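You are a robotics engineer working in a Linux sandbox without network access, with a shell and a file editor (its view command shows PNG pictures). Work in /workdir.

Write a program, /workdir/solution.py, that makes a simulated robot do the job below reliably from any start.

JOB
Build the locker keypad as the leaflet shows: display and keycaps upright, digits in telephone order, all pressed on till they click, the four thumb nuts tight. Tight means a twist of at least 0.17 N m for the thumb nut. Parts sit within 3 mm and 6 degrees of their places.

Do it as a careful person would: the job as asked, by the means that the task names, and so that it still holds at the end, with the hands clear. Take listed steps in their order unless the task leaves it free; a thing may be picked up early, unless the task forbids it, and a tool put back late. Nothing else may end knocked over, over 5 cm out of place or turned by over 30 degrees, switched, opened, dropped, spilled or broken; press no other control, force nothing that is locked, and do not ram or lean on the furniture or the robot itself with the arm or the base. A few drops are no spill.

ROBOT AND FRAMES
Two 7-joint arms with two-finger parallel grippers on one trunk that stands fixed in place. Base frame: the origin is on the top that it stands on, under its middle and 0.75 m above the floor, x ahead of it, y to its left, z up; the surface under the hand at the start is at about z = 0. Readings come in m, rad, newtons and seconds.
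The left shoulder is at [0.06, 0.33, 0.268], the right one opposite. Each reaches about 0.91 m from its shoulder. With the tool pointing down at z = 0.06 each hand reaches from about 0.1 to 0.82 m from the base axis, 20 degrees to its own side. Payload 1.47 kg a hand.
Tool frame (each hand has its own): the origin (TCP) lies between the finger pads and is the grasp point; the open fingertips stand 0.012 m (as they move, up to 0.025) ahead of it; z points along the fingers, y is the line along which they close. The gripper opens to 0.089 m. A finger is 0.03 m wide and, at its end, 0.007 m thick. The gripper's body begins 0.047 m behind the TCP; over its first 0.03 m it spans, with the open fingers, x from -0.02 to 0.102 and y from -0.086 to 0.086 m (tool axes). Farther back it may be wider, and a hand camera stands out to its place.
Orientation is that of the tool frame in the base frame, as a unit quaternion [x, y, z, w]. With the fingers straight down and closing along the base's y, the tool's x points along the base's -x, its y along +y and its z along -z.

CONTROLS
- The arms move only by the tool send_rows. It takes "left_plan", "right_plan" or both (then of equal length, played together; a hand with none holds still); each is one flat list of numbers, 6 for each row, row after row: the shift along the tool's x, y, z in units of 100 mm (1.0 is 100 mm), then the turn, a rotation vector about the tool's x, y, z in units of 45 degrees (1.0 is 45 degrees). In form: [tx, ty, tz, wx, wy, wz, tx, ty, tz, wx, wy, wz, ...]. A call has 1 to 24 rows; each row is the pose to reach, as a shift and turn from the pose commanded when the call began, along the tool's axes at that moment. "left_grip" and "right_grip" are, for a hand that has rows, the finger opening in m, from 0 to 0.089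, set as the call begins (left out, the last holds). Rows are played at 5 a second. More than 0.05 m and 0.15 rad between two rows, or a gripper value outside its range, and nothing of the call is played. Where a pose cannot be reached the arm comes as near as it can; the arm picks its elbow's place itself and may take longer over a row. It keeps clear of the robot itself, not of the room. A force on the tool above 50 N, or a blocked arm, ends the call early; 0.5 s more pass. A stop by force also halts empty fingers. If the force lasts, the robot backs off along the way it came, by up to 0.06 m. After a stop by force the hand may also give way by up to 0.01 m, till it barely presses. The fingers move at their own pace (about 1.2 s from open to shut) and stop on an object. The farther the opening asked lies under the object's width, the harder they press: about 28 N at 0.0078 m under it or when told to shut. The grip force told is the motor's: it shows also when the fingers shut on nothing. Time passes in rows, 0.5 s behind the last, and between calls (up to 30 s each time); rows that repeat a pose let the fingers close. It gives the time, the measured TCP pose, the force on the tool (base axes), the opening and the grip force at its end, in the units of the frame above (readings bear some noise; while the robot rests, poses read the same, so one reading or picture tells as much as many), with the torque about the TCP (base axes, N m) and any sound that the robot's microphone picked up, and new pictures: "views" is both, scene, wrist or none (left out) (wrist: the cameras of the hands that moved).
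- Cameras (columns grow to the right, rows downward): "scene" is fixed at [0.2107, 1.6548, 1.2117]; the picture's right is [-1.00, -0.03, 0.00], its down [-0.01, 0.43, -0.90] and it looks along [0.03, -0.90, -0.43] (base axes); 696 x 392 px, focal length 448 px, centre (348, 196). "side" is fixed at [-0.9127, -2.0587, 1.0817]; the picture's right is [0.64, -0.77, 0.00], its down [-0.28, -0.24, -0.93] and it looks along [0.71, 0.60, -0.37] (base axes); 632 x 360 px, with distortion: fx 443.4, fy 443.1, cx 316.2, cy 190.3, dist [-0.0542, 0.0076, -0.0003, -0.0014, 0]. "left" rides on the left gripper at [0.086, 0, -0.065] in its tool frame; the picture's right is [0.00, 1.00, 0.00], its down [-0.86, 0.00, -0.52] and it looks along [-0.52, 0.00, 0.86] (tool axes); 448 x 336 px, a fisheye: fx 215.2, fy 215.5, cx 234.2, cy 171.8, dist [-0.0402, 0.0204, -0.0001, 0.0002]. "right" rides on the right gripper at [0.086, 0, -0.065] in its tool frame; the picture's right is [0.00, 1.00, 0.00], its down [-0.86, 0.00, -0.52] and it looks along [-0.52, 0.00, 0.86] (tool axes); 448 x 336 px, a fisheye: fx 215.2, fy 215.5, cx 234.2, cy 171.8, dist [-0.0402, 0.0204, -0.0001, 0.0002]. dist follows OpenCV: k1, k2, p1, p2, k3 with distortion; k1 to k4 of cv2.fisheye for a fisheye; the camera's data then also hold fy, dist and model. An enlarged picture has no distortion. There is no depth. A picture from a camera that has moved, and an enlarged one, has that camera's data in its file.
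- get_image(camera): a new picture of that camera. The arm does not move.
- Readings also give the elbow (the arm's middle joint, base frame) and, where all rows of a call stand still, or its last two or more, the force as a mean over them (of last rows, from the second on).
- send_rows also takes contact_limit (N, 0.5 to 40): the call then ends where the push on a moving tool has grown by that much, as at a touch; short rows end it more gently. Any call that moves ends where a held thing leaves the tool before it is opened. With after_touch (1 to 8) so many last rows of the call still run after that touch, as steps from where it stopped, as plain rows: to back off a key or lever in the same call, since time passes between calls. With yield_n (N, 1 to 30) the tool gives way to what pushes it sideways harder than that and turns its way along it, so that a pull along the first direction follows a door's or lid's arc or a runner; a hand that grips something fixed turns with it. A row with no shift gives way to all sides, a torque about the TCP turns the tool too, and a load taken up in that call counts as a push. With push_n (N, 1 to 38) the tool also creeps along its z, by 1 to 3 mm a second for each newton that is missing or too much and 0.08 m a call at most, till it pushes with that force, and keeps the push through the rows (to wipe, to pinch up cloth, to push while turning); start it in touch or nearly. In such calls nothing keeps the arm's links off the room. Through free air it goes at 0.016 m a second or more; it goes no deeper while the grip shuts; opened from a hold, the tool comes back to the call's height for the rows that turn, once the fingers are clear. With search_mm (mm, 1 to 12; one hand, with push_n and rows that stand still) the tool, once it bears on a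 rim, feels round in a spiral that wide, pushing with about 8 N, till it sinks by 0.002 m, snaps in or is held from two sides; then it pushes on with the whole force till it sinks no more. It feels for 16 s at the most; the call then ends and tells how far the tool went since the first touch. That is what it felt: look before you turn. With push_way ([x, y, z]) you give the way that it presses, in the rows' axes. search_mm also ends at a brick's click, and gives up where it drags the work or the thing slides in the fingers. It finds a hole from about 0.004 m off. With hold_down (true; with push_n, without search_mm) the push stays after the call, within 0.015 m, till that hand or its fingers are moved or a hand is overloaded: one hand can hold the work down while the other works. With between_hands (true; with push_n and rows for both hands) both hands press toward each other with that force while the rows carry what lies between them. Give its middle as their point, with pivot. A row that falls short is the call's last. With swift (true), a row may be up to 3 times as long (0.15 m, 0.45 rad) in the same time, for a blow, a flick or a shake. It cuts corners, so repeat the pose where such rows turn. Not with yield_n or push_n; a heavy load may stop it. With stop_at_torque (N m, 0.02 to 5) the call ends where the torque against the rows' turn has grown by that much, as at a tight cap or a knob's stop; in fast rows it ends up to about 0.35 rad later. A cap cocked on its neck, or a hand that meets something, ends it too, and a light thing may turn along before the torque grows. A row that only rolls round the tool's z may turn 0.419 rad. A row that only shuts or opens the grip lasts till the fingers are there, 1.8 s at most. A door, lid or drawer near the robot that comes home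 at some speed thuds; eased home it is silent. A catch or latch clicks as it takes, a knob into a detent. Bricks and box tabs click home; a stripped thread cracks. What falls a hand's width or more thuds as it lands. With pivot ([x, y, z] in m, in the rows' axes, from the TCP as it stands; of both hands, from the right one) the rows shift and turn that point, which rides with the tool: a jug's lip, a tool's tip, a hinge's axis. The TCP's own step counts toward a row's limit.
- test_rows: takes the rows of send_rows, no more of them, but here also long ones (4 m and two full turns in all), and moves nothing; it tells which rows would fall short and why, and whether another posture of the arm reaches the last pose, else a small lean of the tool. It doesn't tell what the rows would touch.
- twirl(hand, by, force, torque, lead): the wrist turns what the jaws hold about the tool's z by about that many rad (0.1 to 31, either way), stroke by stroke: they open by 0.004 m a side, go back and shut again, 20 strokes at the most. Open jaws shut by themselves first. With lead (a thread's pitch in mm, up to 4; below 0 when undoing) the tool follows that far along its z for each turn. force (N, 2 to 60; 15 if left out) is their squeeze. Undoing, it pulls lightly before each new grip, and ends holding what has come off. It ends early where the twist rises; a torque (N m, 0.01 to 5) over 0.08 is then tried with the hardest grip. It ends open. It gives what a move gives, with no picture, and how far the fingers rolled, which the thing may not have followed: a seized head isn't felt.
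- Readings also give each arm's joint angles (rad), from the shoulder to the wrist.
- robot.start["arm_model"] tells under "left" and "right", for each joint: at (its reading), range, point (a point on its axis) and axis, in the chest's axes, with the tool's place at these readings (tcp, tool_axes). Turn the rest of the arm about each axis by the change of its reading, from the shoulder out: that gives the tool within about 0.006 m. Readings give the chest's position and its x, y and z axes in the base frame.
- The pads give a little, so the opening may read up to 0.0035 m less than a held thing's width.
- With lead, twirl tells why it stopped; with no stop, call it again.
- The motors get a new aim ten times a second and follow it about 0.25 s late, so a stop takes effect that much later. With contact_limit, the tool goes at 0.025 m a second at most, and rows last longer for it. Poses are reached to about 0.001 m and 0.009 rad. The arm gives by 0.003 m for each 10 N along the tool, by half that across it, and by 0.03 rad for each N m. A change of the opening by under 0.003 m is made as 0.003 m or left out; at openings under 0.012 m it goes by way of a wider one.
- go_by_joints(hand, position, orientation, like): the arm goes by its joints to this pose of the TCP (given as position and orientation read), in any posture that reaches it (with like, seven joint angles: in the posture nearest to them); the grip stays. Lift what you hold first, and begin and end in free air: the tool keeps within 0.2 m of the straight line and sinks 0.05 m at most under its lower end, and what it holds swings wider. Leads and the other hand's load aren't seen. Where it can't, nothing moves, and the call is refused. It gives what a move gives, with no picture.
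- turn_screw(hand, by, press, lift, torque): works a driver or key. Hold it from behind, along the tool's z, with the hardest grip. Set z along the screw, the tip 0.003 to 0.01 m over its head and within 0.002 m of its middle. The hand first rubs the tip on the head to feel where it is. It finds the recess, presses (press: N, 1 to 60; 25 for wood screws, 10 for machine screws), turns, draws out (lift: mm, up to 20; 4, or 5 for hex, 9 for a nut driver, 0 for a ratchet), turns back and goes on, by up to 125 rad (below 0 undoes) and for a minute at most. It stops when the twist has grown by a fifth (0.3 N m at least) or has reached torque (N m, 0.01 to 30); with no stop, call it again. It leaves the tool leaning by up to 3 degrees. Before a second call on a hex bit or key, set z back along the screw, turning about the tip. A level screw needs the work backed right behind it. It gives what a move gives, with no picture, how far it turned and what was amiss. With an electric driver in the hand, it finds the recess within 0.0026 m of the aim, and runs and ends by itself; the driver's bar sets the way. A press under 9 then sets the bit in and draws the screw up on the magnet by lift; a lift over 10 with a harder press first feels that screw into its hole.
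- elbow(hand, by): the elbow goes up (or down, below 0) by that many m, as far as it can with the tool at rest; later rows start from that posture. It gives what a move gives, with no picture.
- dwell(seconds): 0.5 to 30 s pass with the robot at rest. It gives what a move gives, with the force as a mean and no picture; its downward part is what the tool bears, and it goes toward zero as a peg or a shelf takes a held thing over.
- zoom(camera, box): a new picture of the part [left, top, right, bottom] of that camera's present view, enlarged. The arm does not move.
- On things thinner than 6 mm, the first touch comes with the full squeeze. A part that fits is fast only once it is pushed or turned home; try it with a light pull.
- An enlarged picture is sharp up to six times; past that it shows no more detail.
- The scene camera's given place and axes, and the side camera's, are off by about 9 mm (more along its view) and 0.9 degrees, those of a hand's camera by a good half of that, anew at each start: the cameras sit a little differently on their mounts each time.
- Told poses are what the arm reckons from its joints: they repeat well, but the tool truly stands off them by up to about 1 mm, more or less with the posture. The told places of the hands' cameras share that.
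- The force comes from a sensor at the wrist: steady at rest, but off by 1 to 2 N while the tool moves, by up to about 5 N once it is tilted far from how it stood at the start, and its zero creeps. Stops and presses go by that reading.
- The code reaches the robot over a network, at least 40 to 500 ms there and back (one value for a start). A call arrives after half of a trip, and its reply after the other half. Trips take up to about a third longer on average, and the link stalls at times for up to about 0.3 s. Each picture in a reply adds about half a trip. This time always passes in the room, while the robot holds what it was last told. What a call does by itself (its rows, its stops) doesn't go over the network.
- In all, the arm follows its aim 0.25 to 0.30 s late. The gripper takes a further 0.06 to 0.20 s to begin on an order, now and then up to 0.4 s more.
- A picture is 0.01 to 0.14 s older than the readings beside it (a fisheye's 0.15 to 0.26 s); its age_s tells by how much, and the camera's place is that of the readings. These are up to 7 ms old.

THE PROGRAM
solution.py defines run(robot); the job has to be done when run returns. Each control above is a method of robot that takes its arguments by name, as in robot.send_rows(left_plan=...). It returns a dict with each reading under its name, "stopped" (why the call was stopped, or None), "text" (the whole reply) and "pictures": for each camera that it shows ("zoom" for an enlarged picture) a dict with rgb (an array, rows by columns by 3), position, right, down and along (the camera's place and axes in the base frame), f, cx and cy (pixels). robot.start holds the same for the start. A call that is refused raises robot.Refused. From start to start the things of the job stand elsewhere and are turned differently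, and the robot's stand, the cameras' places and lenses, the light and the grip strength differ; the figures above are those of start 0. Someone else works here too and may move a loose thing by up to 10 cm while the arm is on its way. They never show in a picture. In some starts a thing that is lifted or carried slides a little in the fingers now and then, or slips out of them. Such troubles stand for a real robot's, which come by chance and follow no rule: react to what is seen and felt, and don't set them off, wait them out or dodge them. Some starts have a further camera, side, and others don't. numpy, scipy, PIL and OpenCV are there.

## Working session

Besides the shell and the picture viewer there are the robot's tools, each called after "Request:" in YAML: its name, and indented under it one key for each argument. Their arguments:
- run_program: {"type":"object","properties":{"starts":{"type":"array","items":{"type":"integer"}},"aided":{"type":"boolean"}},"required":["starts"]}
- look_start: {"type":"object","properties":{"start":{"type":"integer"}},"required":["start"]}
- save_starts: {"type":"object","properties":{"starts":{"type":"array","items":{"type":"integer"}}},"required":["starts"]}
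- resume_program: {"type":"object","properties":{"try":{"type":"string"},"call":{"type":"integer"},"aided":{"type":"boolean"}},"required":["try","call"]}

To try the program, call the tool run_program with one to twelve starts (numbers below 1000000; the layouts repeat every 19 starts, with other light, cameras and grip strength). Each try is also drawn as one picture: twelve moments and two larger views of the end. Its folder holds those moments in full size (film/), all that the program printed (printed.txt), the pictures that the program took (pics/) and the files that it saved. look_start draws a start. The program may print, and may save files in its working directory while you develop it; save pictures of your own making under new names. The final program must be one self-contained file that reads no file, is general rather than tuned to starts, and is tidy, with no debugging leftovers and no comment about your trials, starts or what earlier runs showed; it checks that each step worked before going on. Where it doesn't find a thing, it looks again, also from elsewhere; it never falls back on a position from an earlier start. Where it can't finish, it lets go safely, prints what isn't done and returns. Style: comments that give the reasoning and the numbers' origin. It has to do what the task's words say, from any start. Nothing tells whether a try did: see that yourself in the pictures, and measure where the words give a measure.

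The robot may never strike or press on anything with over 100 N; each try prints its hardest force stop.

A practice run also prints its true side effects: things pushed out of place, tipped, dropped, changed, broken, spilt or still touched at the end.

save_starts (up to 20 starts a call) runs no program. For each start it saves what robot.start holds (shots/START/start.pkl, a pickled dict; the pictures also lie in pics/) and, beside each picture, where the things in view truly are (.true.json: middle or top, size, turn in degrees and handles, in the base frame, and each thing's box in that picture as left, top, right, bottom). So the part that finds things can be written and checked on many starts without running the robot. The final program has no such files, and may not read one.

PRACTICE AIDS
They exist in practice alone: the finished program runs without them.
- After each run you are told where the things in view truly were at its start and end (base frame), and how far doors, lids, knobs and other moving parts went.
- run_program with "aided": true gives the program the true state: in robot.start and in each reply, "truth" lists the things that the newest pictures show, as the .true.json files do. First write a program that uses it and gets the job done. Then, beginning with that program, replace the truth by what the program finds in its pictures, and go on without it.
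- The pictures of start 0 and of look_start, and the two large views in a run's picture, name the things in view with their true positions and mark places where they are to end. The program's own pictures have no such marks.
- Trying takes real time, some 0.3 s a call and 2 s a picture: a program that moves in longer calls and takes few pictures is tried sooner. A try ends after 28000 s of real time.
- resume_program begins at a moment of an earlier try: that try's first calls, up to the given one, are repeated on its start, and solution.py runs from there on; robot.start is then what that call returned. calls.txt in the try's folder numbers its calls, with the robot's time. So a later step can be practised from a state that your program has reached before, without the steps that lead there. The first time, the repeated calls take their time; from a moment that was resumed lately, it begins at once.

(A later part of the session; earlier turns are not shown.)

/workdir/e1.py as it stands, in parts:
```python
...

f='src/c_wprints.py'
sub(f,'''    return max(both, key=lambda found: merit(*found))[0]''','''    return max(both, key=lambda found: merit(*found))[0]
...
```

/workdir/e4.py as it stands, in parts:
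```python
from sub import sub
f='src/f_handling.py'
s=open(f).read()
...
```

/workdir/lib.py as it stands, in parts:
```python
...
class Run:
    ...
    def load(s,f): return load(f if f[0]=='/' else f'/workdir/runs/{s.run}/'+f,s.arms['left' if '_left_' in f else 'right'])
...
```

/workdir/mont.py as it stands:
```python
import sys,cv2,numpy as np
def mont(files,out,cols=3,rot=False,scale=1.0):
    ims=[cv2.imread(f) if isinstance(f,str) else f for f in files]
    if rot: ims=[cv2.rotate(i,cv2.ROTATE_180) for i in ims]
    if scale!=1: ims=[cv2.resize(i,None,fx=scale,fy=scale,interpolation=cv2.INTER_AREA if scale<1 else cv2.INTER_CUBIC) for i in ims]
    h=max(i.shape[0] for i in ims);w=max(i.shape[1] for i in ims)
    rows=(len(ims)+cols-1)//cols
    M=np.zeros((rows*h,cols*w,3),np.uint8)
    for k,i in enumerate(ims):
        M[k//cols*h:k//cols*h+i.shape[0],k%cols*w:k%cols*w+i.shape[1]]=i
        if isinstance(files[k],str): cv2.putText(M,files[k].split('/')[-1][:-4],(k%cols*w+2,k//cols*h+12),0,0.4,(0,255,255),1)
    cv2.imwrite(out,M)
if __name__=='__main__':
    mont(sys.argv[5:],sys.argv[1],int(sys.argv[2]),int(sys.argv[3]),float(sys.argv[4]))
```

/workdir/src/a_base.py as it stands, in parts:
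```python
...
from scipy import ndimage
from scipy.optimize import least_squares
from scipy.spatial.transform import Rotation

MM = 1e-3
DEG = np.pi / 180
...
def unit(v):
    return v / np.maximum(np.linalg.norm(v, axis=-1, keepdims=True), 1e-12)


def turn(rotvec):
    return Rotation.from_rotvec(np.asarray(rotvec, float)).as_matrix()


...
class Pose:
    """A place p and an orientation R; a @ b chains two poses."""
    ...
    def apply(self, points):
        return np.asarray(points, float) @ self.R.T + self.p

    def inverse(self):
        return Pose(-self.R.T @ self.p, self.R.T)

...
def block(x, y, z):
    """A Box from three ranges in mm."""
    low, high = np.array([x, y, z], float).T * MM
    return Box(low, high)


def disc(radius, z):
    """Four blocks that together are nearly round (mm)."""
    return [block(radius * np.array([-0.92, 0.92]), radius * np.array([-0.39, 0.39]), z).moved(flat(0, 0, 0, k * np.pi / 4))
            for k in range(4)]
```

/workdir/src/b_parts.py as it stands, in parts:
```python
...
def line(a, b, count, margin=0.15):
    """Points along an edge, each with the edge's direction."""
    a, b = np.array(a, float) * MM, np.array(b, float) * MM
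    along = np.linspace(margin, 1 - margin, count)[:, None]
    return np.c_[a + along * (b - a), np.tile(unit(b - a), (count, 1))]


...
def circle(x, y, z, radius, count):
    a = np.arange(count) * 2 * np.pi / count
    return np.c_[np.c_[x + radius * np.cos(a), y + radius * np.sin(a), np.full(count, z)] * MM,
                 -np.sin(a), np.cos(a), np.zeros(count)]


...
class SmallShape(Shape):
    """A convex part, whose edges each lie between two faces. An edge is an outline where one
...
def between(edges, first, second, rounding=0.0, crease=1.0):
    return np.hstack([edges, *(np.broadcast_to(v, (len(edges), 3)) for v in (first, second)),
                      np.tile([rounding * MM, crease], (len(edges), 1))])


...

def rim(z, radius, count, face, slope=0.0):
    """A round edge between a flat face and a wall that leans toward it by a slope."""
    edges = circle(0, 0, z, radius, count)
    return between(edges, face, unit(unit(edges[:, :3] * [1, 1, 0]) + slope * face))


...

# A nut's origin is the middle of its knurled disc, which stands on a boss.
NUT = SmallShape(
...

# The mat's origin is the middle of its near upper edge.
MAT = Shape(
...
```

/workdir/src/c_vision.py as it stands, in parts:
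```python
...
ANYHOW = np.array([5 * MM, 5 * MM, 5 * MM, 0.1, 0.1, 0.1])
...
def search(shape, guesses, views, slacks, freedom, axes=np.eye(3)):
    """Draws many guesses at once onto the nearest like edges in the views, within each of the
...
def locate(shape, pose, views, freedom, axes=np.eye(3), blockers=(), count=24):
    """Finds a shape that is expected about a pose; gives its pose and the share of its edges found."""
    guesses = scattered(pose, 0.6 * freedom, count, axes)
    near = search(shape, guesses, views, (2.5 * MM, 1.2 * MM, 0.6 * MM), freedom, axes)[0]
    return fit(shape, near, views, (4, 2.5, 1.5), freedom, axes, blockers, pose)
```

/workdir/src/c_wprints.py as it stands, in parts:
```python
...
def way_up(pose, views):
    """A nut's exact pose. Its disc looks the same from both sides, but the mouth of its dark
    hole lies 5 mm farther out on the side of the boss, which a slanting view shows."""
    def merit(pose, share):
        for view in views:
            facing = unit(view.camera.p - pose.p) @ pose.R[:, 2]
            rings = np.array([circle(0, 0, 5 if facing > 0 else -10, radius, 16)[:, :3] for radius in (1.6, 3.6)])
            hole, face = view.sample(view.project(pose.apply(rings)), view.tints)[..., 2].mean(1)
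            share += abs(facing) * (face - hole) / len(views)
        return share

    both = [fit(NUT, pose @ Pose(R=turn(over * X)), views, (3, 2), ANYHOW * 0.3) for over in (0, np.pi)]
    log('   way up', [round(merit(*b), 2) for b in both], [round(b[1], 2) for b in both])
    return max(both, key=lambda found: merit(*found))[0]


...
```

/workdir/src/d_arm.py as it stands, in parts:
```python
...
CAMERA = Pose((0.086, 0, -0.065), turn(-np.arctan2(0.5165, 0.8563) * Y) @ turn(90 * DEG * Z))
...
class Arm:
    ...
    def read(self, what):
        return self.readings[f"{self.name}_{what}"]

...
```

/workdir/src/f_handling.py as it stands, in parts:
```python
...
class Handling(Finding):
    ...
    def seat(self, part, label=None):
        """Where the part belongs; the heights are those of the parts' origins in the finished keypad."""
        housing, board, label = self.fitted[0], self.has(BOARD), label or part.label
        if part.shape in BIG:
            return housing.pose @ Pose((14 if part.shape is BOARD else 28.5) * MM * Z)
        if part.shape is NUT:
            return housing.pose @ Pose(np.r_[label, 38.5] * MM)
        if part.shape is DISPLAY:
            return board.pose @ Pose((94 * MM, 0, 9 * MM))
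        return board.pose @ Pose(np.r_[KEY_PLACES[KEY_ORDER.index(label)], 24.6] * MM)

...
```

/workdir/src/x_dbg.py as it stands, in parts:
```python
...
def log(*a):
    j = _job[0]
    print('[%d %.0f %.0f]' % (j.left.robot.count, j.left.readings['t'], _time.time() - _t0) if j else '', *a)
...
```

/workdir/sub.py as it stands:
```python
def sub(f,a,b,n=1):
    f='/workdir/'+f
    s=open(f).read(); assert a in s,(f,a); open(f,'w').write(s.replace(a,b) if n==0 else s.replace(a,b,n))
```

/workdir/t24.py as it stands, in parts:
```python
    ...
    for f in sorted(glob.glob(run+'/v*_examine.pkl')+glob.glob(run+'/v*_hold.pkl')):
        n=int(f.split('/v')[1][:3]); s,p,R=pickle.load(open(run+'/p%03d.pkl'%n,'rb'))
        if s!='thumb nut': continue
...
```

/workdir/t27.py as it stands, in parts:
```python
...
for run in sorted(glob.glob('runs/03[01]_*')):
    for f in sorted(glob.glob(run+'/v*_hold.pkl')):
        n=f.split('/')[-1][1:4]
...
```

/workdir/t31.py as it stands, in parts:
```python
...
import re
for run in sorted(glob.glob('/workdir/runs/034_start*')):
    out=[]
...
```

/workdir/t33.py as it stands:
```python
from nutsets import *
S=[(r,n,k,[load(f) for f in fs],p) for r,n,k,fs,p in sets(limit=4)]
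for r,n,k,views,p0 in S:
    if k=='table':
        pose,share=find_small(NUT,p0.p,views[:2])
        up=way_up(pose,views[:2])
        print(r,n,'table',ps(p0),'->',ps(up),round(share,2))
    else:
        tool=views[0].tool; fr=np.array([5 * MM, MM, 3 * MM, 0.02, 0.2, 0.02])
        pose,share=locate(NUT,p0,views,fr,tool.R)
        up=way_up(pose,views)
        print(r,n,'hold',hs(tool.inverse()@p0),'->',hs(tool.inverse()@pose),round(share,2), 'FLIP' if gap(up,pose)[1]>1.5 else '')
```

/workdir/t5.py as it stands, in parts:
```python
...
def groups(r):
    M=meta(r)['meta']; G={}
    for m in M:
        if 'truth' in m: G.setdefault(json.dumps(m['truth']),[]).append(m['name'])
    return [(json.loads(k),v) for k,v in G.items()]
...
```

```bash
cd /workdir && cp -r src old/src_034 && python3 - <<'E'
from sub import sub
sub('src/b_parts.py','''def rim(z, radius, count, face, slope=0.0):
    """A round edge between a flat face and a wall that leans toward it by a slope."""
    edges = circle(0, 0, z, radius, count)
    return between(edges, face, unit(unit(edges[:, :3] * [1, 1, 0]) + slope * face))
''','''def rim(z, radius, count, first, second, crease=1.0):
    """A round edge between two faces whose normals rise by these angles (degrees)."""
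    edges = circle(0, 0, z, radius, count)
    normals = [unit(edges[:, :3] * [1, 1, 0]) * np.cos(rise * DEG) + Z * np.sin(rise * DEG) for rise in (first, second)]
    return between(edges, *normals, crease=crease)
''')
s=open('src/b_parts.py').read()
a=s.index("# A nut's origin"); b=s.index("# The mat's origin")
s=s[:a]+'''# A nut's origin is the middle of its knurled and chamfered disc, which stands on a boss.
# The disc hides the boss from 40 degrees above the level on.
NUT = SmallShape(
    "thumb nut",
    [*[rim(5.55 * s, 11.3, 24, 90 * s, 45 * s) for s in (1, -1)], *[rim(4.2 * s, 12.3, 24, 45 * s, 0, 0) for s in (1, -1)],
     rim(-9.5, 6.45, 12, -90, -50), rim(5.55, 2.75, 10, 90, 90), rim(-9.5, 2.75, 10, -90, -90),
     *[between(line(turn(a * Z) @ (12.4, 0, -4.2), turn(a * Z) @ (12.4, 0, 4.2), 3, 0.25),
               turn((a - 0.2) * Z) @ X, turn((a + 0.2) * Z) @ X, crease=0) for a in np.arange(16) * np.pi / 8]],
    disc(12.4, (-5.3, 5.3)) + [block((-5, 5), (-5, 5), (-9.5, 0))])

'''+s[b:]
open('src/b_parts.py','w').write(s)
sub('src/c_wprints.py','5 if facing > 0 else -10','5.5 if facing > 0 else -9.5')
sub('src/c_wprints.py','lies 5 mm farther','lies 4 mm farther')
sub('src/c_wprints.py','for radius in (1.6, 3.6)','for radius in (1.8, 3.8)')
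sub('src/f_handling.py','np.r_[label, 38.5]','np.r_[label, 38]')
sub('src/a_base.py','from scipy.optimize import least_squares\n','')
E
python3 t33.py | sed 's/np.float64//g' | paste - - | sed 's/ *way up//' | cut -c1-230
```

```text
 [(2.45), (1.53)] [(0.99), (0.79)]	034_start1 38 table (311.64 579.11 21.24 | yaw 4.04 lean 0.00 0.00) -> (311.56 579.24 21.00 | yaw 11.06 lean 1.37 0.78) 0.76
 [(1.98), (0.52)] [(1.0), (0.7)]	034_start1 39 hold (3.0 0.0 19.0 | p -5.8 r 0.3) -> (2.2 -0.2 20.3 | p -0.7 r 0.0) 1.0 
 [(2.5), (1.63)] [(0.98), (0.77)]	034_start1 42 table (371.90 588.34 21.79 | yaw 5.33 lean 0.01 0.00) -> (371.81 588.46 21.38 | yaw -1.98 lean 1.56 0.43) 0.72
 [(2.44), (0.41)] [(1.0), (0.68)]	034_start1 43 hold (0.0 -0.6 20.7 | p -4.6 r -0.1) -> (-0.4 -0.4 21.4 | p -0.0 r 0.0) 1.0 
 [(2.63), (1.67)] [(1.0), (0.8)]	034_start1 46 table (371.48 588.12 21.25 | yaw 5.56 lean 0.00 -0.00) -> (371.41 588.22 20.84 | yaw 17.18 lean 1.07 0.19) 0.77
 [(2.42), (1.6)] [(0.99), (0.82)]	034_start1 57 table (377.95 527.05 21.11 | yaw 7.01 lean -0.00 -0.01) -> (378.07 526.95 21.15 | yaw 8.38 lean -0.83 -1.12) 0.81
 [(1.82), (0.52)] [(0.97), (0.69)]	034_start1 58 hold (1.8 0.5 18.8 | p -5.3 r -0.3) -> (1.2 0.3 19.7 | p -0.7 r 0.1) 0.97 
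 [(2.36), (0.46)] [(1.0), (0.7)]	034_start1 59 hold (1.4 -0.2 18.8 | p -4.4 r -0.4) -> (1.0 0.0 19.5 | p -0.4 r -0.3) 1.0 
 [(2.42), (1.15)] [(0.97), (0.75)]	034_start2 45 table (307.00 201.43 20.98 | yaw 9.45 lean 0.01 -0.00) -> (307.28 201.60 21.76 | yaw -0.40 lean 0.21 0.10) 0.8
 [(1.96), (1.3)] [(0.95), (0.74)]	034_start2 56 table (368.94 208.49 20.94 | yaw 8.06 lean -0.00 0.00) -> (368.82 208.00 22.25 | yaw 5.13 lean 0.10 0.51) 0.77
 [(1.87), (0.45)] [(0.97), (0.56)]	034_start2 57 hold (0.5 0.5 18.9 | p -4.5 r 0.2) -> (0.7 0.3 19.0 | p 0.2 r 0.4) 0.94 
 [(2.3), (1.49)] [(0.95), (0.77)]	034_start2 60 table (410.68 251.63 21.69 | yaw 9.99 lean -0.00 -0.00) -> (410.78 251.58 21.78 | yaw 6.87 lean -0.61 -0.06) 0.83
 [(2.19), (0.45)] [(1.0), (0.64)]	034_start2 61 hold (0.7 0.1 19.9 | p -5.0 r -0.1) -> (0.3 -0.1 20.8 | p 0.3 r 0.0) 1.0 
 [(2.32), (1.46)] [(0.98), (0.79)]	034_start2 64 table (409.07 251.23 20.79 | yaw 2.27 lean -0.01 -0.00) -> (409.20 251.19 21.31 | yaw 7.50 lean -0.60 -0.24) 0.83
 [(2.06), (0.38)] [(1.0), (0.56)]	034_start2 65 hold (1.5 -0.0 18.9 | p -5.2 r -0.0) -> (1.1 0.2 19.7 | p -0.4 r 0.0) 1.0 
 [(1.67), (0.58)] [(0.9), (0.69)]	034_start2 135 table (187.94 300.54 10.86 | yaw 169.71 lean 2.75 -39.26) -> (188.28 300.44 12.17 | yaw 169.78 lean 2.61 -35.36) 0.74
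 [(0.89), (0.76)] [(0.89), (0.78)]	034_start2 136 hold (10.6 0.1 19.7 | p -54.0 r -0.3) -> (11.2 0.0 19.8 | p -54.4 r -0.3) 0.87 
 [(2.37), (1.03)] [(0.95), (0.71)]	034_start3 38 table (267.88 511.68 21.36 | yaw 5.07 lean -0.00 -0.00) -> (267.85 511.75 21.46 | yaw 15.43 lean 0.59 0.17) 0.8
 [(2.35), (0.5)] [(1.0), (0.71)]	034_start3 39 hold (1.3 -0.6 19.4 | p -5.0 r -0.2) -> (0.9 -0.4 20.2 | p -0.2 r -0.0) 1.0 
 [(2.35), (1.47)] [(0.98), (0.82)]	034_start3 42 table (430.99 486.99 21.80 | yaw -1.14 lean 0.00 -0.00) -> (431.09 487.04 21.23 | yaw 9.14 lean 0.78 -0.21) 0.73
 [(2.35), (0.47)] [(1.0), (0.72)]	034_start3 43 hold (0.9 -0.4 19.7 | p -5.3 r -0.2) -> (0.9 -0.2 20.1 | p -0.5 r 0.1) 1.0 
 [(2.33), (1.44)] [(0.99), (0.82)]	034_start3 46 table (431.26 487.57 21.67 | yaw -1.82 lean 0.00 -0.00) -> (431.32 487.64 21.29 | yaw 13.21 lean 0.56 -0.50) 0.72
 [(2.32), (0.53)] [(1.0), (0.74)]	034_start3 47 hold (1.4 0.1 19.3 | p -5.7 r -0.0) -> (1.2 -0.1 20.0 | p -0.6 r -0.4) 1.0 
 [(2.35), (1.45)] [(1.0), (0.83)]	034_start3 50 table (430.86 487.08 21.76 | yaw -2.25 lean 0.00 -0.00) -> (430.96 487.17 21.36 | yaw 7.33 lean 1.01 -0.40) 0.71
 [(2.36), (0.45)] [(1.0), (0.69)]	034_start3 51 hold (0.1 -0.1 20.1 | p -4.7 r -0.1) -> (0.6 0.2 20.0 | p -0.1 r -0.0) 0.97 
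 [(2.35), (1.51)] [(0.98), (0.71)]	34_start34 38 table (263.99 349.38 21.98 | yaw -5.30 lean 0.01 -0.00) -> (263.91 349.36 21.68 | yaw -3.55 lean -0.37 0.63) 0.68
 [(2.25), (0.45)] [(1.0), (0.64)]	34_start34 39 hold (1.8 0.7 19.1 | p -4.9 r 0.2) -> (0.7 0.6 20.5 | p -0.7 r -0.0) 1.0 
 [(2.35), (0.47)] [(1.0), (0.66)]	34_start34 40 hold (1.8 -0.2 19.4 | p -4.8 r 0.1) -> (1.4 -0.4 20.2 | p -1.2 r 0.0) 1.0 
 [(1.64), (0.6)] [(0.92), (0.71)]	34_start34 45 table (189.46 316.60 11.80 | yaw -167.93 lean 0.15 -39.13) -> (189.57 316.48 12.35 | yaw 169.22 lean -0.06 -34.98) 0.72
 [(0.87), (0.69)] [(0.85), (0.69)]	34_start34 46 hold (10.7 -0.4 25.7 | p -53.0 r -1.3) -> (10.6 -0.8 26.8 | p -55.3 r -2.4) 0.84 
 [(2.0), (1.29)] [(0.98), (0.75)]	34_start34 49 table (414.19 141.48 21.39 | yaw 16.98 lean -0.00 -0.01) -> (414.33 141.56 21.45 | yaw -2.07 lean 0.28 -1.46) 0.72
 [(1.82), (0.42)] [(1.0), (0.59)]	34_start34 50 hold (-0.1 -0.8 20.2 | p -3.4 r -0.0) -> (0.7 -0.6 19.8 | p -0.3 r 0.1) 1.0 
 [(2.01), (0.47)] [(1.0), (0.66)]	34_start34 51 hold (0.1 -0.7 19.8 | p -3.5 r -0.4) -> (0.2 -0.5 20.0 | p 0.4 r -0.5) 1.0 
 [(2.34), (1.44)] [(0.88), (0.64)]	34_start34 56 table (171.37 377.05 9.58 | yaw 7.54 lean 0.00 0.01) -> (171.42 377.10 9.71 | yaw 10.38 lean -0.02 0.74) 0.64
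 [(2.08), (1.37)] [(0.85), (0.61)]	34_start34 67 table (222.73 445.13 9.05 | yaw 103.92 lean -96.49 -151.95) -> (222.46 445.38 9.42 | yaw 4.09 lean 0.31 0.55) 0.6
 [(2.09), (2.0)] [(0.63), (0.76)]	34_start34 68 hold (-11.1 -0.7 23.9 | p -116.7 r 0.2) -> (-8.8 -0.7 22.6 | p -116.6 r 0.0) 0.51 
 [(1.06), (0.75)] [(0.88), (0.74)]	34_start34 71 table (454.09 340.02 24.16 | yaw -116.33 lean 77.40 -44.25) -> (454.45 340.45 23.97 | yaw -116.55 lean 78.10 -44.37) 0.63
 [(1.19), (0.78)] [(0.98), (0.65)]	34_start34 72 hold (-7.5 -0.1 24.6 | p 71.0 r -0.2) -> (-5.7 -0.1 23.2 | p 70.6 r -0.4) 0.83 
 [(2.55), (1.74)] [(1.0), (0.84)]	34_start38 49 table (343.36 327.83 21.74 | yaw 15.91 lean -0.00 0.00) -> (343.40 327.80 21.78 | yaw -7.64 lean 0.33 -0.45) 0.83
 [(2.18), (0.42)] [(1.0), (0.63)]	34_start38 50 hold (1.1 0.5 18.7 | p -6.1 r 0.1) -> (0.0 0.3 20.0 | p 0.3 r 0.2) 0.97 
 [(2.65), (0.35)] [(1.0), (0.64)]	34_start38 51 hold (0.2 -0.4 19.3 | p -4.5 r -0.1) -> (0.9 -0.2 18.9 | p -0.1 r 0.5) 1.0 
 [(2.45), (1.59)] [(0.99), (0.82)]	34_start38 56 table (332.53 428.91 21.96 | yaw 10.98 lean -0.00 -0.00) -> (332.56 428.96 21.92 | yaw 17.08 lean -0.01 0.22) 0.73
 [(2.1), (0.51)] [(1.0), (0.67)]	34_start38 57 hold (1.9 -0.7 18.9 | p -5.6 r 0.0) -> (1.7 -0.5 19.4 | p -0.4 r 0.2) 0.97 
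 [(2.45), (0.51)] [(1.0), (0.72)]	34_start38 58 hold (1.9 -0.7 18.8 | p -5.6 r 0.2) -> (1.5 -0.5 19.6 | p -0.4 r 0.5) 1.0 
 [(2.41), (1.25)] [(0.97), (0.74)]	34_start38 63 table (257.52 368.80 22.12 | yaw 10.59 lean -0.00 -0.00) -> (257.51 368.98 22.29 | yaw 15.96 lean 0.57 0.42) 0.79
 [(1.7), (0.76)] [(1.0), (0.69)]	34_start38 64 hold (0.8 0.1 20.3 | p 4.5 r 0.3) -> (1.5 -0.1 19.8 | p 10.8 r 0.1) 0.94 
 [(1.65), (0.65)] [(1.0), (0.6)]	34_start38 65 hold (1.0 0.1 19.8 | p 4.2 r 0.5) -> (1.1 -0.1 19.9 | p 10.7 r 0.2) 1.0 
 [(2.83), (1.54)] [(0.89), (0.81)]	34_start38 70 table (183.06 448.90 4.53 | yaw -96.82 lean -140.43 -112.59) -> (183.24 448.82 5.64 | yaw -67.32 lean 169.20 60.24) 0.68
 [(1.73), (1.41)] [(0.87), (0.9)]	34_start38 71 hold (-11.6 0.3 27.1 | p -120.5 r -0.4) -> (-9.3 0.6 25.3 | p -119.9 r -0.3) 0.83 
 [(1.0), (0.85)] [(0.95), (0.84)]	34_start38 74 table (446.10 388.81 24.26 | yaw 67.82 lean -77.81 45.56) -> (445.94 388.37 24.36 | yaw 52.36 lean -77.79 45.59) 0.71
 [(1.7), (0.71)] [(1.0), (0.71)]	34_start38 75 hold (-11.0 -0.2 23.5 | p -21.8 r -0.2) -> (-11.1 0.0 24.1 | p -20.1 r -0.0) 0.97 
 [(2.29), (0.9)] [(0.98), (0.81)]	34_start42 38 table (178.08 415.47 9.86 | yaw 10.83 lean -0.00 0.01) -> (177.93 415.51 10.53 | yaw 5.42 lean 0.51 -0.29) 0.74
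 [(1.65), (0.86)] [(1.0), (0.84)]	34_start42 39 hold (3.2 -0.3 19.6 | p -22.4 r 0.0) -> (2.4 -0.6 21.1 | p -20.3 r 0.3) 1.0 
 [(2.18), (1.58)] [(0.98), (0.83)]	34_start42 42 table (390.19 550.44 21.46 | yaw -2.79 lean 0.00 -0.00) -> (390.24 550.31 21.66 | yaw -1.96 lean 0.10 -0.36) 0.78
 [(1.44), (0.72)] [(1.0), (0.77)]	34_start42 43 hold (-2.8 -0.7 23.1 | p 1.8 r 0.3) -> (0.3 -0.9 19.8 | p 0.0 r 0.1) 1.0 
 [(1.51), (0.72)] [(0.97), (0.78)]	34_start42 44 hold (-0.9 -0.9 20.1 | p -4.2 r -0.1) -> (0.4 -0.7 19.0 | p -0.1 r 0.2) 0.88 
 [(1.96), (1.33)] [(0.99), (0.86)]	34_start42 49 table (409.97 349.28 21.58 | yaw 14.47 lean -0.00 -0.00) -> (409.88 349.25 21.68 | yaw 18.96 lean 0.71 -0.32) 0.82
 [(1.6), (0.71)] [(1.0), (0.76)]	34_start42 50 hold (-1.8 -0.5 22.5 | p 1.6 r 0.2) -> (0.2 -0.7 20.4 | p 0.6 r 0.2) 0.97 
 [(1.58), (0.69)] [(1.0), (0.77)]	34_start42 51 hold (0.0 -1.0 20.5 | p -3.6 r -0.2) -> (0.8 -0.7 19.9 | p -0.1 r -0.2) 1.0 
 [(2.29), (1.53)] [(1.0), (0.85)]	34_start42 56 table (411.60 509.04 21.24 | yaw 3.85 lean 0.00 -0.00) -> (411.61 508.97 21.24 | yaw 4.45 lean -0.01 -0.52) 0.87
 [(1.71), (0.72)] [(1.0), (0.78)]	34_start42 57 hold (-1.6 -0.3 22.3 | p 1.6 r -0.0) -> (1.1 -0.5 19.5 | p 0.1 r -0.1) 1.0 
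 [(1.57), (0.79)] [(1.0), (0.83)]	34_start42 58 hold (-1.1 -0.9 21.1 | p -1.2 r -0.0) -> (0.2 -1.0 19.8 | p 0.2 r -0.2) 0.97 
 [(2.59), (1.2)] [(0.98), (0.78)]	34_start45 52 table (321.05 349.14 21.46 | yaw -4.57 lean 0.00 -0.00) -> (321.28 349.12 21.23 | yaw -7.21 lean 0.20 -0.47) 0.79
 [(2.07), (0.48)] [(1.0), (0.64)]	34_start45 53 hold (1.2 -0.6 19.4 | p -4.0 r -0.0) -> (0.8 -0.9 20.0 | p -0.0 r -0.0) 1.0 
 [(2.49), (1.57)] [(1.0), (0.79)]	34_start45 56 table (450.11 389.06 21.44 | yaw 1.24 lean 0.00 0.00) -> (450.14 389.04 21.06 | yaw 1.27 lean 0.44 -0.04) 0.72
 [(2.23), (0.41)] [(1.0), (0.6)]	34_start45 57 hold (1.5 -1.3 20.1 | p -4.8 r -0.1) -> (1.2 -1.2 20.7 | p -0.6 r 0.1) 1.0 
 [(2.47), (1.58)] [(0.99), (0.79)]	34_start45 60 table (450.75 387.68 21.69 | yaw -0.81 lean 0.00 -0.00) -> (450.87 387.70 21.16 | yaw -0.69 lean 0.52 -0.33) 0.71
 [(2.25), (0.46)] [(1.0), (0.64)]	34_start45 61 hold (1.1 -1.0 21.1 | p -4.1 r -0.1) -> (1.3 -0.9 21.2 | p -0.5 r -0.2) 1.0 
 [(2.49), (1.59)] [(1.0), (0.81)]	34_start45 64 table (450.26 389.07 21.74 | yaw -0.11 lean 0.00 -0.00) -> (450.28 389.11 21.34 | yaw 18.67 lean 0.70 -0.28) 0.73
 [(2.26), (0.42)] [(1.0), (0.6)]	34_start45 65 hold (0.8 -0.9 20.0 | p -3.8 r -0.0) -> (1.0 -0.7 20.2 | p -0.4 r 0.1) 1.0 
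 [(2.42), (1.37)] [(0.8), (0.7)]	34_start45 194 table (186.83 318.03 4.91 | yaw 24.64 lean 36.17 -176.32) -> (187.14 317.76 5.55 | yaw 26.33 lean 29.08 176.60) 0.6
 [(1.35), (0.56)] [(0.93), (0.59)]	34_start45 195 hold (9.0 0.1 27.0 | p 150.8 r -0.1) -> (10.7 -0.1 25.0 | p 149.9 r -0.3) 0.91 
 [(1.58), (2.21)] [(0.95), (0.95)]	34_start45 198 table (412.70 149.39 17.68 | yaw 58.30 lean -157.46 -87.18) -> (412.60 149.57 17.40 | yaw 127.96 lean -73.74 -163.95) 0.75
 [(2.36), (1.52)] [(0.99), (0.8)]	34_start50 59 table (280.46 595.31 21.39 | yaw 8.36 lean 0.00 -0.00) -> (280.57 595.44 21.10 | yaw 9.18 lean 0.81 -1.22) 0.72
 [(2.48), (0.59)] [(1.0), (0.61)]	34_start50 60 hold (1.2 0.4 19.8 | p -4.6 r 0.3) -> (0.8 0.2 20.4 | p -0.3 r 0.5) 0.97 
 [(2.4), (1.59)] [(1.0), (0.79)]	34_start50 63 table (368.36 589.12 21.44 | yaw 6.17 lean 0.00 -0.01) -> (368.43 589.26 21.08 | yaw 8.88 lean 0.93 -1.44) 0.72
 [(2.14), (0.56)] [(1.0), (0.59)]	34_start50 64 hold (0.4 0.4 19.7 | p -5.2 r 0.1) -> (0.8 0.2 19.7 | p 0.3 r 0.3) 1.0 
 [(2.38), (1.63)] [(1.0), (0.82)]	34_start50 67 table (369.29 590.17 21.64 | yaw 6.97 lean 0.00 -0.01) -> (369.41 590.15 21.31 | yaw 7.80 lean 0.81 -1.56) 0.71
 [(2.11), (0.61)] [(1.0), (0.64)]	34_start50 68 hold (0.6 0.1 19.7 | p -5.4 r 0.1) -> (0.3 -0.1 20.4 | p -0.1 r -0.1) 1.0 
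 [(2.39), (1.62)] [(1.0), (0.83)]	34_start50 71 table (368.39 589.27 21.46 | yaw 13.36 lean 0.00 -0.01) -> (368.53 589.26 21.13 | yaw 5.49 lean 0.35 -1.58) 0.73
 [(2.18), (0.62)] [(1.0), (0.64)]	34_start50 72 hold (1.5 -0.0 19.3 | p -5.4 r -0.1) -> (0.5 -0.1 20.6 | p 0.3 r -0.1) 0.97 
 [(2.52), (1.68)] [(0.99), (0.79)]	34_start52 59 table (330.97 344.55 21.65 | yaw 8.67 lean 0.00 0.00) -> (331.08 344.52 21.98 | yaw 5.58 lean -0.26 -0.68) 0.73
 [(2.05), (0.43)] [(1.0), (0.61)]	34_start52 60 hold (0.9 -0.6 20.5 | p -4.2 r 0.0) -> (1.1 -0.7 20.6 | p -0.3 r 0.3) 1.0 
 [(2.48), (1.67)] [(0.98), (0.79)]	34_start52 63 table (450.85 389.60 21.47 | yaw 5.90 lean 0.00 0.00) -> (450.86 389.57 21.55 | yaw 5.54 lean -0.53 -0.30) 0.7
 [(2.4), (0.33)] [(1.0), (0.59)]	34_start52 64 hold (0.6 -0.9 20.2 | p -4.4 r -0.2) -> (0.2 -0.7 20.8 | p 0.2 r 0.1) 1.0 
 [(2.65), (1.73)] [(1.0), (0.82)]	34_start52 67 table (451.25 388.94 21.59 | yaw -1.33 lean 0.00 -0.00) -> (451.29 388.91 21.10 | yaw 17.25 lean 0.53 0.12) 0.72
 [(2.44), (0.37)] [(1.0), (0.62)]	34_start52 68 hold (1.3 -0.5 20.1 | p -4.7 r 0.2) -> (0.6 -0.4 21.1 | p -0.0 r -0.3) 1.0 
 [(2.65), (1.68)] [(1.0), (0.79)]	34_start52 71 table (449.87 388.52 21.77 | yaw -2.91 lean 0.00 0.00) -> (449.94 388.55 21.26 | yaw -1.37 lean 0.72 0.13) 0.71
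 [(2.42), (0.37)] [(1.0), (0.63)]	34_start52 72 hold (0.9 -0.8 19.8 | p -5.1 r -0.3) -> (0.5 -0.7 20.6 | p -0.9 r -0.3) 1.0 
 [(2.5), (1.62)] [(0.84), (0.68)]	34_start54 39 table (267.09 644.45 7.80 | yaw 1.35 lean 0.00 0.00) -> (266.91 644.95 9.36 | yaw 1.51 lean 0.40 -0.85) 0.65
 [(1.68), (2.44)] [(0.82), (0.89)]	34_start54 50 table (209.27 666.78 4.80 | yaw 76.16 lean -133.14 -121.13) -> (209.03 666.86 4.88 | yaw -135.71 lean -81.17 160.17) 0.58
 [(1.11), (0.93)] [(0.96), (0.87)]	34_start54 51 hold (-11.1 -0.1 27.0 | p -123.3 r 0.1) -> (-10.2 -0.1 26.1 | p -120.6 r 0.2) 0.95 
 [(1.01), (0.64)] [(0.85), (0.72)]	34_start54 54 table (353.55 589.00 24.08 | yaw 88.69 lean -88.11 -2.01) -> (353.68 588.64 23.57 | yaw 91.20 lean -90.44 -2.13) 0.62
 [(1.0), (0.82)] [(1.0), (0.82)]	34_start54 55 hold (-2.5 -0.3 26.7 | p -41.4 r -1.7) -> (-2.9 -0.3 27.8 | p -42.0 r -2.1) 1.0 
 [(2.38), (1.62)] [(0.95), (0.75)]	34_start54 58 table (370.57 589.62 21.78 | yaw -4.45 lean -0.00 -0.00) -> (370.79 589.60 21.39 | yaw -6.11 lean -0.32 -1.17) 0.71
 [(2.15), (0.5)] [(1.0), (0.7)]	34_start54 59 hold (2.0 -0.4 19.9 | p -4.4 r -0.3) -> (1.3 -0.3 21.0 | p -0.1 r 0.3) 1.0 
 [(2.05), (1.56)] [(0.88), (0.74)]	034_start8 38 table (258.71 533.93 21.15 | yaw 3.75 lean -0.00 -0.01) -> (258.76 533.95 21.74 | yaw -5.73 lean -0.27 -1.21) 0.67
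 [(1.55), (0.52)] [(0.97), (0.63)]	034_start8 39 hold (-0.1 -0.7 19.5 | p -5.2 r -0.3) -> (-0.1 -0.6 19.8 | p -1.0 r -0.4) 0.97 
 [(2.36), (0.6)] [(1.0), (0.8)]	034_start8 40 hold (1.0 -0.1 19.7 | p -4.6 r -0.5) -> (1.3 -0.1 19.7 | p -0.7 r -0.4) 1.0 
 [(2.18), (1.43)] [(0.93), (0.76)]	034_start8 45 table (249.00 609.89 22.39 | yaw -3.02 lean 0.00 -0.00) -> (248.94 609.89 21.65 | yaw 0.15 lean 0.40 -0.08) 0.68
 [(2.12), (0.48)] [(0.97), (0.69)]	034_start8 46 hold (0.7 0.2 20.5 | p -4.8 r 0.1) -> (0.2 0.1 21.3 | p 0.1 r 0.3) 0.97 
 [(2.15), (1.41)] [(0.89), (0.71)]	034_start8 49 table (351.29 592.72 22.35 | yaw 3.78 lean 0.00 -0.00) -> (351.13 592.76 21.77 | yaw 0.72 lean 0.58 0.20) 0.7
 [(2.47), (0.49)] [(1.0), (0.72)]	034_start8 50 hold (1.0 0.2 20.2 | p -3.8 r 0.0) -> (0.4 0.1 21.0 | p 0.1 r -0.1) 1.0 
 [(1.6), (0.64)] [(1.0), (0.74)]	034_start8 51 hold (0.1 -0.7 20.7 | p -4.5 r -0.1) -> (0.0 -0.6 21.0 | p -0.8 r -0.2) 0.97 
 [(2.17), (1.24)] [(0.79), (0.6)]	034_start8 56 table (173.05 477.05 10.02 | yaw -9.43 lean 0.00 0.01) -> (172.82 477.29 10.25 | yaw 19.65 lean 0.94 0.30) 0.62
 [(1.74), (0.7)] [(1.0), (0.69)]	034_start8 57 hold (-0.3 -0.3 23.7 | p -22.0 r -0.1) -> (-0.3 -0.4 24.4 | p -20.2 r -0.0) 0.97 
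```

```bash
cd /workdir/runs && for d in 031_start* 034_start*; do sed 's/np.float64//g' $d/log.txt | awk -v d=$d '/=====/{nut=($0~/thumb nut/)} nut && /hold \(/{h=$0; sub(/.*-> /,"",h)} nut && /rel \(/{s=$0; sub(/.*rel /,"",s); sub(/ \| yaw[^)]*/,"",s); sub(/ [0-9]$/,"",s); if (s!=last) line=line " " s; last=s} nut && /^roll/{ if(line){print substr(d,1,3) substr(d,10), h, line; line=""}}'; done | cut -c1-250
```

```text
0341 (1.4 -0.2 18.8 | p -4.4 r -0.4) 0.93  (-0.13 0.07 15.37) [-0.2, -0.3, -0.3] (0.35 -0.06 12.37) [-0.2, -1.1, -0.1] (0.89 -0.41 5.68) [0.3, -0.7, 0.2]
0341 (0.6 -0.0 20.8 | p -4.0 r -0.9) 1.0  (-0.12 -0.23 15.36) [-0.2, -0.3, -0.4] (0.01 -0.00 5.46) [-1.3, 0.6, 0.6]
0341 (2.6 -0.2 19.3 | p -4.9 r -0.4) 0.96  (0.53 -0.09 15.19) [-0.3, -0.3, -0.3] (0.11 0.57 12.29) [-0.6, -0.2, 1.0] (1.03 -2.51 5.69) [0.1, -0.8, 0.6]
0341 (0.2 0.2 19.7 | p -4.7 r 0.2) 0.72  (-0.01 -0.04 14.98) [-0.9, -1.1, -1.1] (0.58 0.51 12.88) [-0.8, -1.0, 0.3] (-0.74 1.13 5.79) [-0.6, -0.4, 0.6]
0342 (-3.5 0.3 19.0 | p 3.8 r 0.4) 0.75  (0.03 -0.56 14.90) [0.4, -0.2, -0.1] (0.38 -1.18 6.58) [1.0, -1.0, 0.9]
0342 (0.7 0.0 20.6 | p -4.0 r 0.0) 0.74  (-0.05 0.27 15.66) [0.0, -0.1, 0.2] (0.27 -0.47 5.96) [0.9, -0.1, 0.8]
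0342 (2.6 -0.4 18.8 | p -5.5 r 0.3) 0.82  (0.50 -0.55 15.28) [0.4, -0.7, 0.1] (-0.09 -0.23 12.58) [0.1, -0.3, 1.2] (2.99 0.87 6.17) [0.3, -0.9, 0.8]
0342 (0.7 -0.5 19.6 | p -4.2 r -0.1) 0.73  (-0.46 -0.05 15.22) [0.1, -0.4, 0.0] (-0.77 -0.01 11.82) [0.2, 0.0, 0.8] (1.93 1.48 5.13) [0.7, -1.1, 1.0]
03434 (1.8 -0.2 19.4 | p -4.8 r 0.1) 0.72  (-0.04 0.57 15.35) [-0.2, -0.1, -0.2] (-0.02 1.92 11.75) [1.9, -2.4, -1.2] (-0.73 -5.78 5.55) [-3.4, 1.6, 8.7]
03434 (0.1 -0.7 19.8 | p -3.5 r -0.4) 0.87  (0.14 -0.22 15.03) [-0.4, 0.2, -0.4] (0.70 -0.84 11.13) [-0.5, 0.2, 0.6] (0.19 1.75 5.12) [0.0, -0.7, 0.6]
03434 (2.8 0.2 18.9 | p -5.4 r 0.0) 0.79  (-0.37 0.17 15.53) [-0.6, 0.0, 0.1] (-0.32 0.39 12.53) [-0.8, -0.1, 0.8] (-1.45 -1.14 4.13) [-0.2, -0.4, 1.1]
03434 (2.1 -0.1 19.1 | p -4.9 r -0.2) 0.8  (0.21 0.57 15.31) [-0.9, 0.8, 0.5] (-0.12 1.22 13.31) [-1.1, 0.5, 0.7] (1.58 -3.23 5.31) [-0.6, 0.3, 0.9]
03438 (0.2 -0.4 19.3 | p -4.5 r -0.1) 0.97  (-0.32 -0.25 15.29) [-0.2, 0.6, -1.0] (-0.39 0.14 11.89) [-0.1, 0.5, -0.1] (3.50 -8.75 4.19) [-2.0, 6.1, 15.1]
03438 (1.9 -0.7 18.8 | p -5.6 r 0.2) 0.86  (0.01 0.24 15.10) [-0.3, 0.4, -0.7] (0.59 -0.19 13.60) [-0.6, 0.1, -0.3] (-1.95 2.71 6.80) [0.0, -0.7, 0.3]
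03438 (1.0 0.1 19.8 | p 4.2 r 0.5) 0.82  (0.48 0.15 14.96) [0.1, 0.3, -1.2] (0.43 0.01 13.46) [-0.3, 0.2, -0.4] (-0.69 2.32 6.55) [-0.2, -0.4, -0.2]
03442 (-1.1 -0.9 21.1 | p -1.2 r -0.0) 0.81  (-0.28 0.41 15.45) [-0.3, -0.3, -0.4] (-0.22 0.72 4.05) [1.1, 0.2, -0.4]
03442 (0.3 -0.4 20.0 | p -4.5 r -0.4) 0.83  (0.12 0.12 15.16) [-0.5, -0.4, -0.4] (-0.22 -0.46 12.16) [-0.5, -0.8, 0.4] (-1.18 -1.30 5.86) [0.1, -1.2, 0.5]
03442 (0.5 0.1 20.1 | p -5.1 r 0.0) 0.97  (0.40 0.04 14.61) [-0.1, -0.7, -0.7] (1.79 0.13 11.01) [-0.3, -0.9, 0.2] (-1.36 0.51 4.43) [0.2, -0.9, 0.5]
03442 (1.2 -0.6 18.0 | p -4.6 r -0.2) 0.84  (-0.15 0.37 15.02) [0.3, -1.0, -0.7] (0.21 0.16 6.02) [0.1, -0.8, 0.5]
03450 (2.0 0.7 18.8 | p -5.6 r 0.6) 0.77  (-0.08 -0.44 14.71) [-0.1, 0.5, -0.6] (-0.00 -1.04 6.21) [-0.6, 0.4, 0.1]
03450 (0.5 -0.4 20.6 | p -3.4 r 0.0) 0.79  (0.09 0.09 15.26) [0.6, 0.1, 0.1] (0.40 0.11 10.36) [0.7, 0.4, 0.0] (-1.07 1.54 4.28) [-2.1, -3.0, 2.7]
03450 (0.7 -0.4 19.3 | p -4.5 r -0.0) 0.86  (-0.44 0.03 15.19) [0.5, 0.9, -1.5] (-0.84 0.31 12.09) [0.1, 0.8, -0.2] (0.55 -2.22 5.49) [1.3, 0.7, -0.4]
03450 (1.4 0.7 18.9 | p -5.2 r 0.0) 0.71  (0.44 -0.23 14.26) [0.6, 0.1, 0.0] (0.91 0.20 12.46) [0.3, 0.4, 0.7] (-0.97 2.00 5.97) [1.1, 0.4, 1.2]
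0348 (1.0 -0.1 19.7 | p -4.6 r -0.5) 0.74  (-0.14 0.25 14.69) [-0.4, 0.5, -0.4] (0.83 -0.09 11.29) [-0.2, 0.8, 0.1] (1.20 -1.04 5.09) [0.1, 0.0, -0.2]
0348 (0.1 -0.7 20.7 | p -4.5 r -0.1) 0.8  (-0.06 0.20 14.89) [-0.4, 0.6, -0.8] (-0.16 -0.22 5.89) [-1.0, 0.7, -0.4]
```

```bash
cd /workdir && cat > t34.py <<'E'
from lib import *
import re
D=collections.defaultdict(list)
for run in sorted(glob.glob('/workdir/runs/034_start*')):
    lines=[l for l in open(run+'/log.txt') if re.search(r'\] hold \(',l)]
    files=sorted(glob.glob(run+'/v[0-9]*.pkl'),key=lambda f:int(f.split('/')[-1][1:].split('_')[0]))
    k=0; cnt=collections.Counter()
    for i,f in enumerate(files):
        if not f.endswith('hold.pkl'): continue
        l=lines[k]; k+=1
        if not files[i-1].endswith('last.pkl'): continue
        n=int(f.split('/')[-1][1:].split('_')[0])
        nm,p,R=pickle.load(open(run+'/p%03d.pkl'%n,'rb'))
        pred=[float(x) for x in re.search(r'hold \((\S+) (\S+) (\S+) \| p (\S+)',l).groups()]
        if nm not in('thumb nut','keycap','display') or abs(pred[3])>11: continue
        cnt[nm]+=1
        if cnt[nm]>6: continue
        v=load(f); pred=np.array(pred[:3])*MM
        if nm=='thumb nut':
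            _,p0,R0=pickle.load(open(run+'/p%03d.pkl'%(n-1),'rb'))
            vs=[load(g) for g in files[i-3:i]]
            new=locate(NUT,Pose(p0,R0),vs,ANYHOW*np.repeat([0.5,0.02],3))[0]
            pred=pred+(v.tool.R.T@(new.p-p0))*[1,0,1]
            pose,share=locate(NUT,Pose(p,R),[v],np.array([5 * MM, MM, 3 * MM, 0.02, 0.2, 0.02]),v.tool.R)
            p=pose.p
        got=v.tool.inverse().apply(p); los=unit(got-CAMERA.p); lat=np.cross(Y,los)
        D[nm,run[-7:]].append([(got-pred)@los*1e3,(got-pred)@lat*1e3,got[1]*1e3])
for k in sorted(D): a=np.array(D[k]); print(k,len(a),'los, lateral, y: mean',a.mean(0),'sd',a.std(0))
E
python3 t34.py
```

```text
('display', '_start1') 1 los, lateral, y: mean [0.15 0.16 0.1 ] sd [0. 0. 0.]
('display', '_start2') 2 los, lateral, y: mean [-0.34 -0.1  -0.44] sd [0.03 0.1  0.16]
('display', '_start3') 1 los, lateral, y: mean [0.19 0.01 0.09] sd [0. 0. 0.]
('display', '_start8') 1 los, lateral, y: mean [ 0.36  0.11 -0.33] sd [0. 0. 0.]
('display', '_start9') 1 los, lateral, y: mean [ 0.62 -0.19  0.65] sd [0. 0. 0.]
('display', 'start34') 1 los, lateral, y: mean [ 0.25 -0.46 -0.42] sd [0. 0. 0.]
('display', 'start38') 1 los, lateral, y: mean [-0.34 -0.03 -0.08] sd [0. 0. 0.]
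('display', 'start42') 1 los, lateral, y: mean [-0.14 -0.17 -0.13] sd [0. 0. 0.]
('display', 'start45') 1 los, lateral, y: mean [ 0.29 -0.18  0.28] sd [0. 0. 0.]
('display', 'start50') 2 los, lateral, y: mean [ 0.17 -0.16  0.34] sd [0.42 0.18 0.08]
('display', 'start52') 1 los, lateral, y: mean [0.31 0.27 1.  ] sd [0. 0. 0.]
('display', 'start54') 1 los, lateral, y: mean [ 0.08 -0.1  -0.09] sd [0. 0. 0.]
('keycap', '_start1') 6 los, lateral, y: mean [ 0.26 -0.35  0.13] sd [0.63 0.29 0.43]
('keycap', '_start2') 6 los, lateral, y: mean [ 0.32 -0.19 -0.14] sd [0.37 0.15 0.39]
('keycap', 'start34') 6 los, lateral, y: mean [ 0.29 -0.18  0.15] sd [0.44 0.38 0.58]
('keycap', 'start42') 6 los, lateral, y: mean [ 0.36 -0.29  0.17] sd [0.26 0.28 0.43]
('keycap', 'start50') 6 los, lateral, y: mean [ 0.21 -0.1  -0.01] sd [0.36 0.26 0.59]
('thumb nut', '_start1') 6 los, lateral, y: mean [-0.99  0.27  0.06] sd [0.64 0.22 0.36]
('thumb nut', '_start2') 6 los, lateral, y: mean [-0.91  0.21  0.2 ] sd [0.24 0.19 0.13]
('thumb nut', '_start3') 6 los, lateral, y: mean [-1.09  0.1  -0.14] sd [0.48 0.13 0.17]
('thumb nut', '_start8') 6 los, lateral, y: mean [-0.6  -0.09 -0.35] sd [0.39 0.14 0.3 ]
('thumb nut', 'start34') 4 los, lateral, y: mean [-0.85  0.07 -0.18] sd [0.43 0.13 0.51]
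('thumb nut', 'start38') 6 los, lateral, y: mean [-1.07  0.2  -0.01] sd [0.58 0.21 0.27]
('thumb nut', 'start42') 6 los, lateral, y: mean [-0.58  0.29 -0.67] sd [0.32 0.37 0.18]
('thumb nut', 'start45') 6 los, lateral, y: mean [-1.17  0.26 -0.92] sd [0.3  0.3  0.15]
('thumb nut', 'start50') 6 los, lateral, y: mean [-0.7  -0.03  0.17] sd [0.34 0.27 0.21]
('thumb nut', 'start52') 6 los, lateral, y: mean [-0.58  0.08 -0.6 ] sd [0.55 0.19 0.13]
('thumb nut', 'start54') 6 los, lateral, y: mean [-0.87  0.25 -0.28] sd [0.56 0.13 0.09]
```

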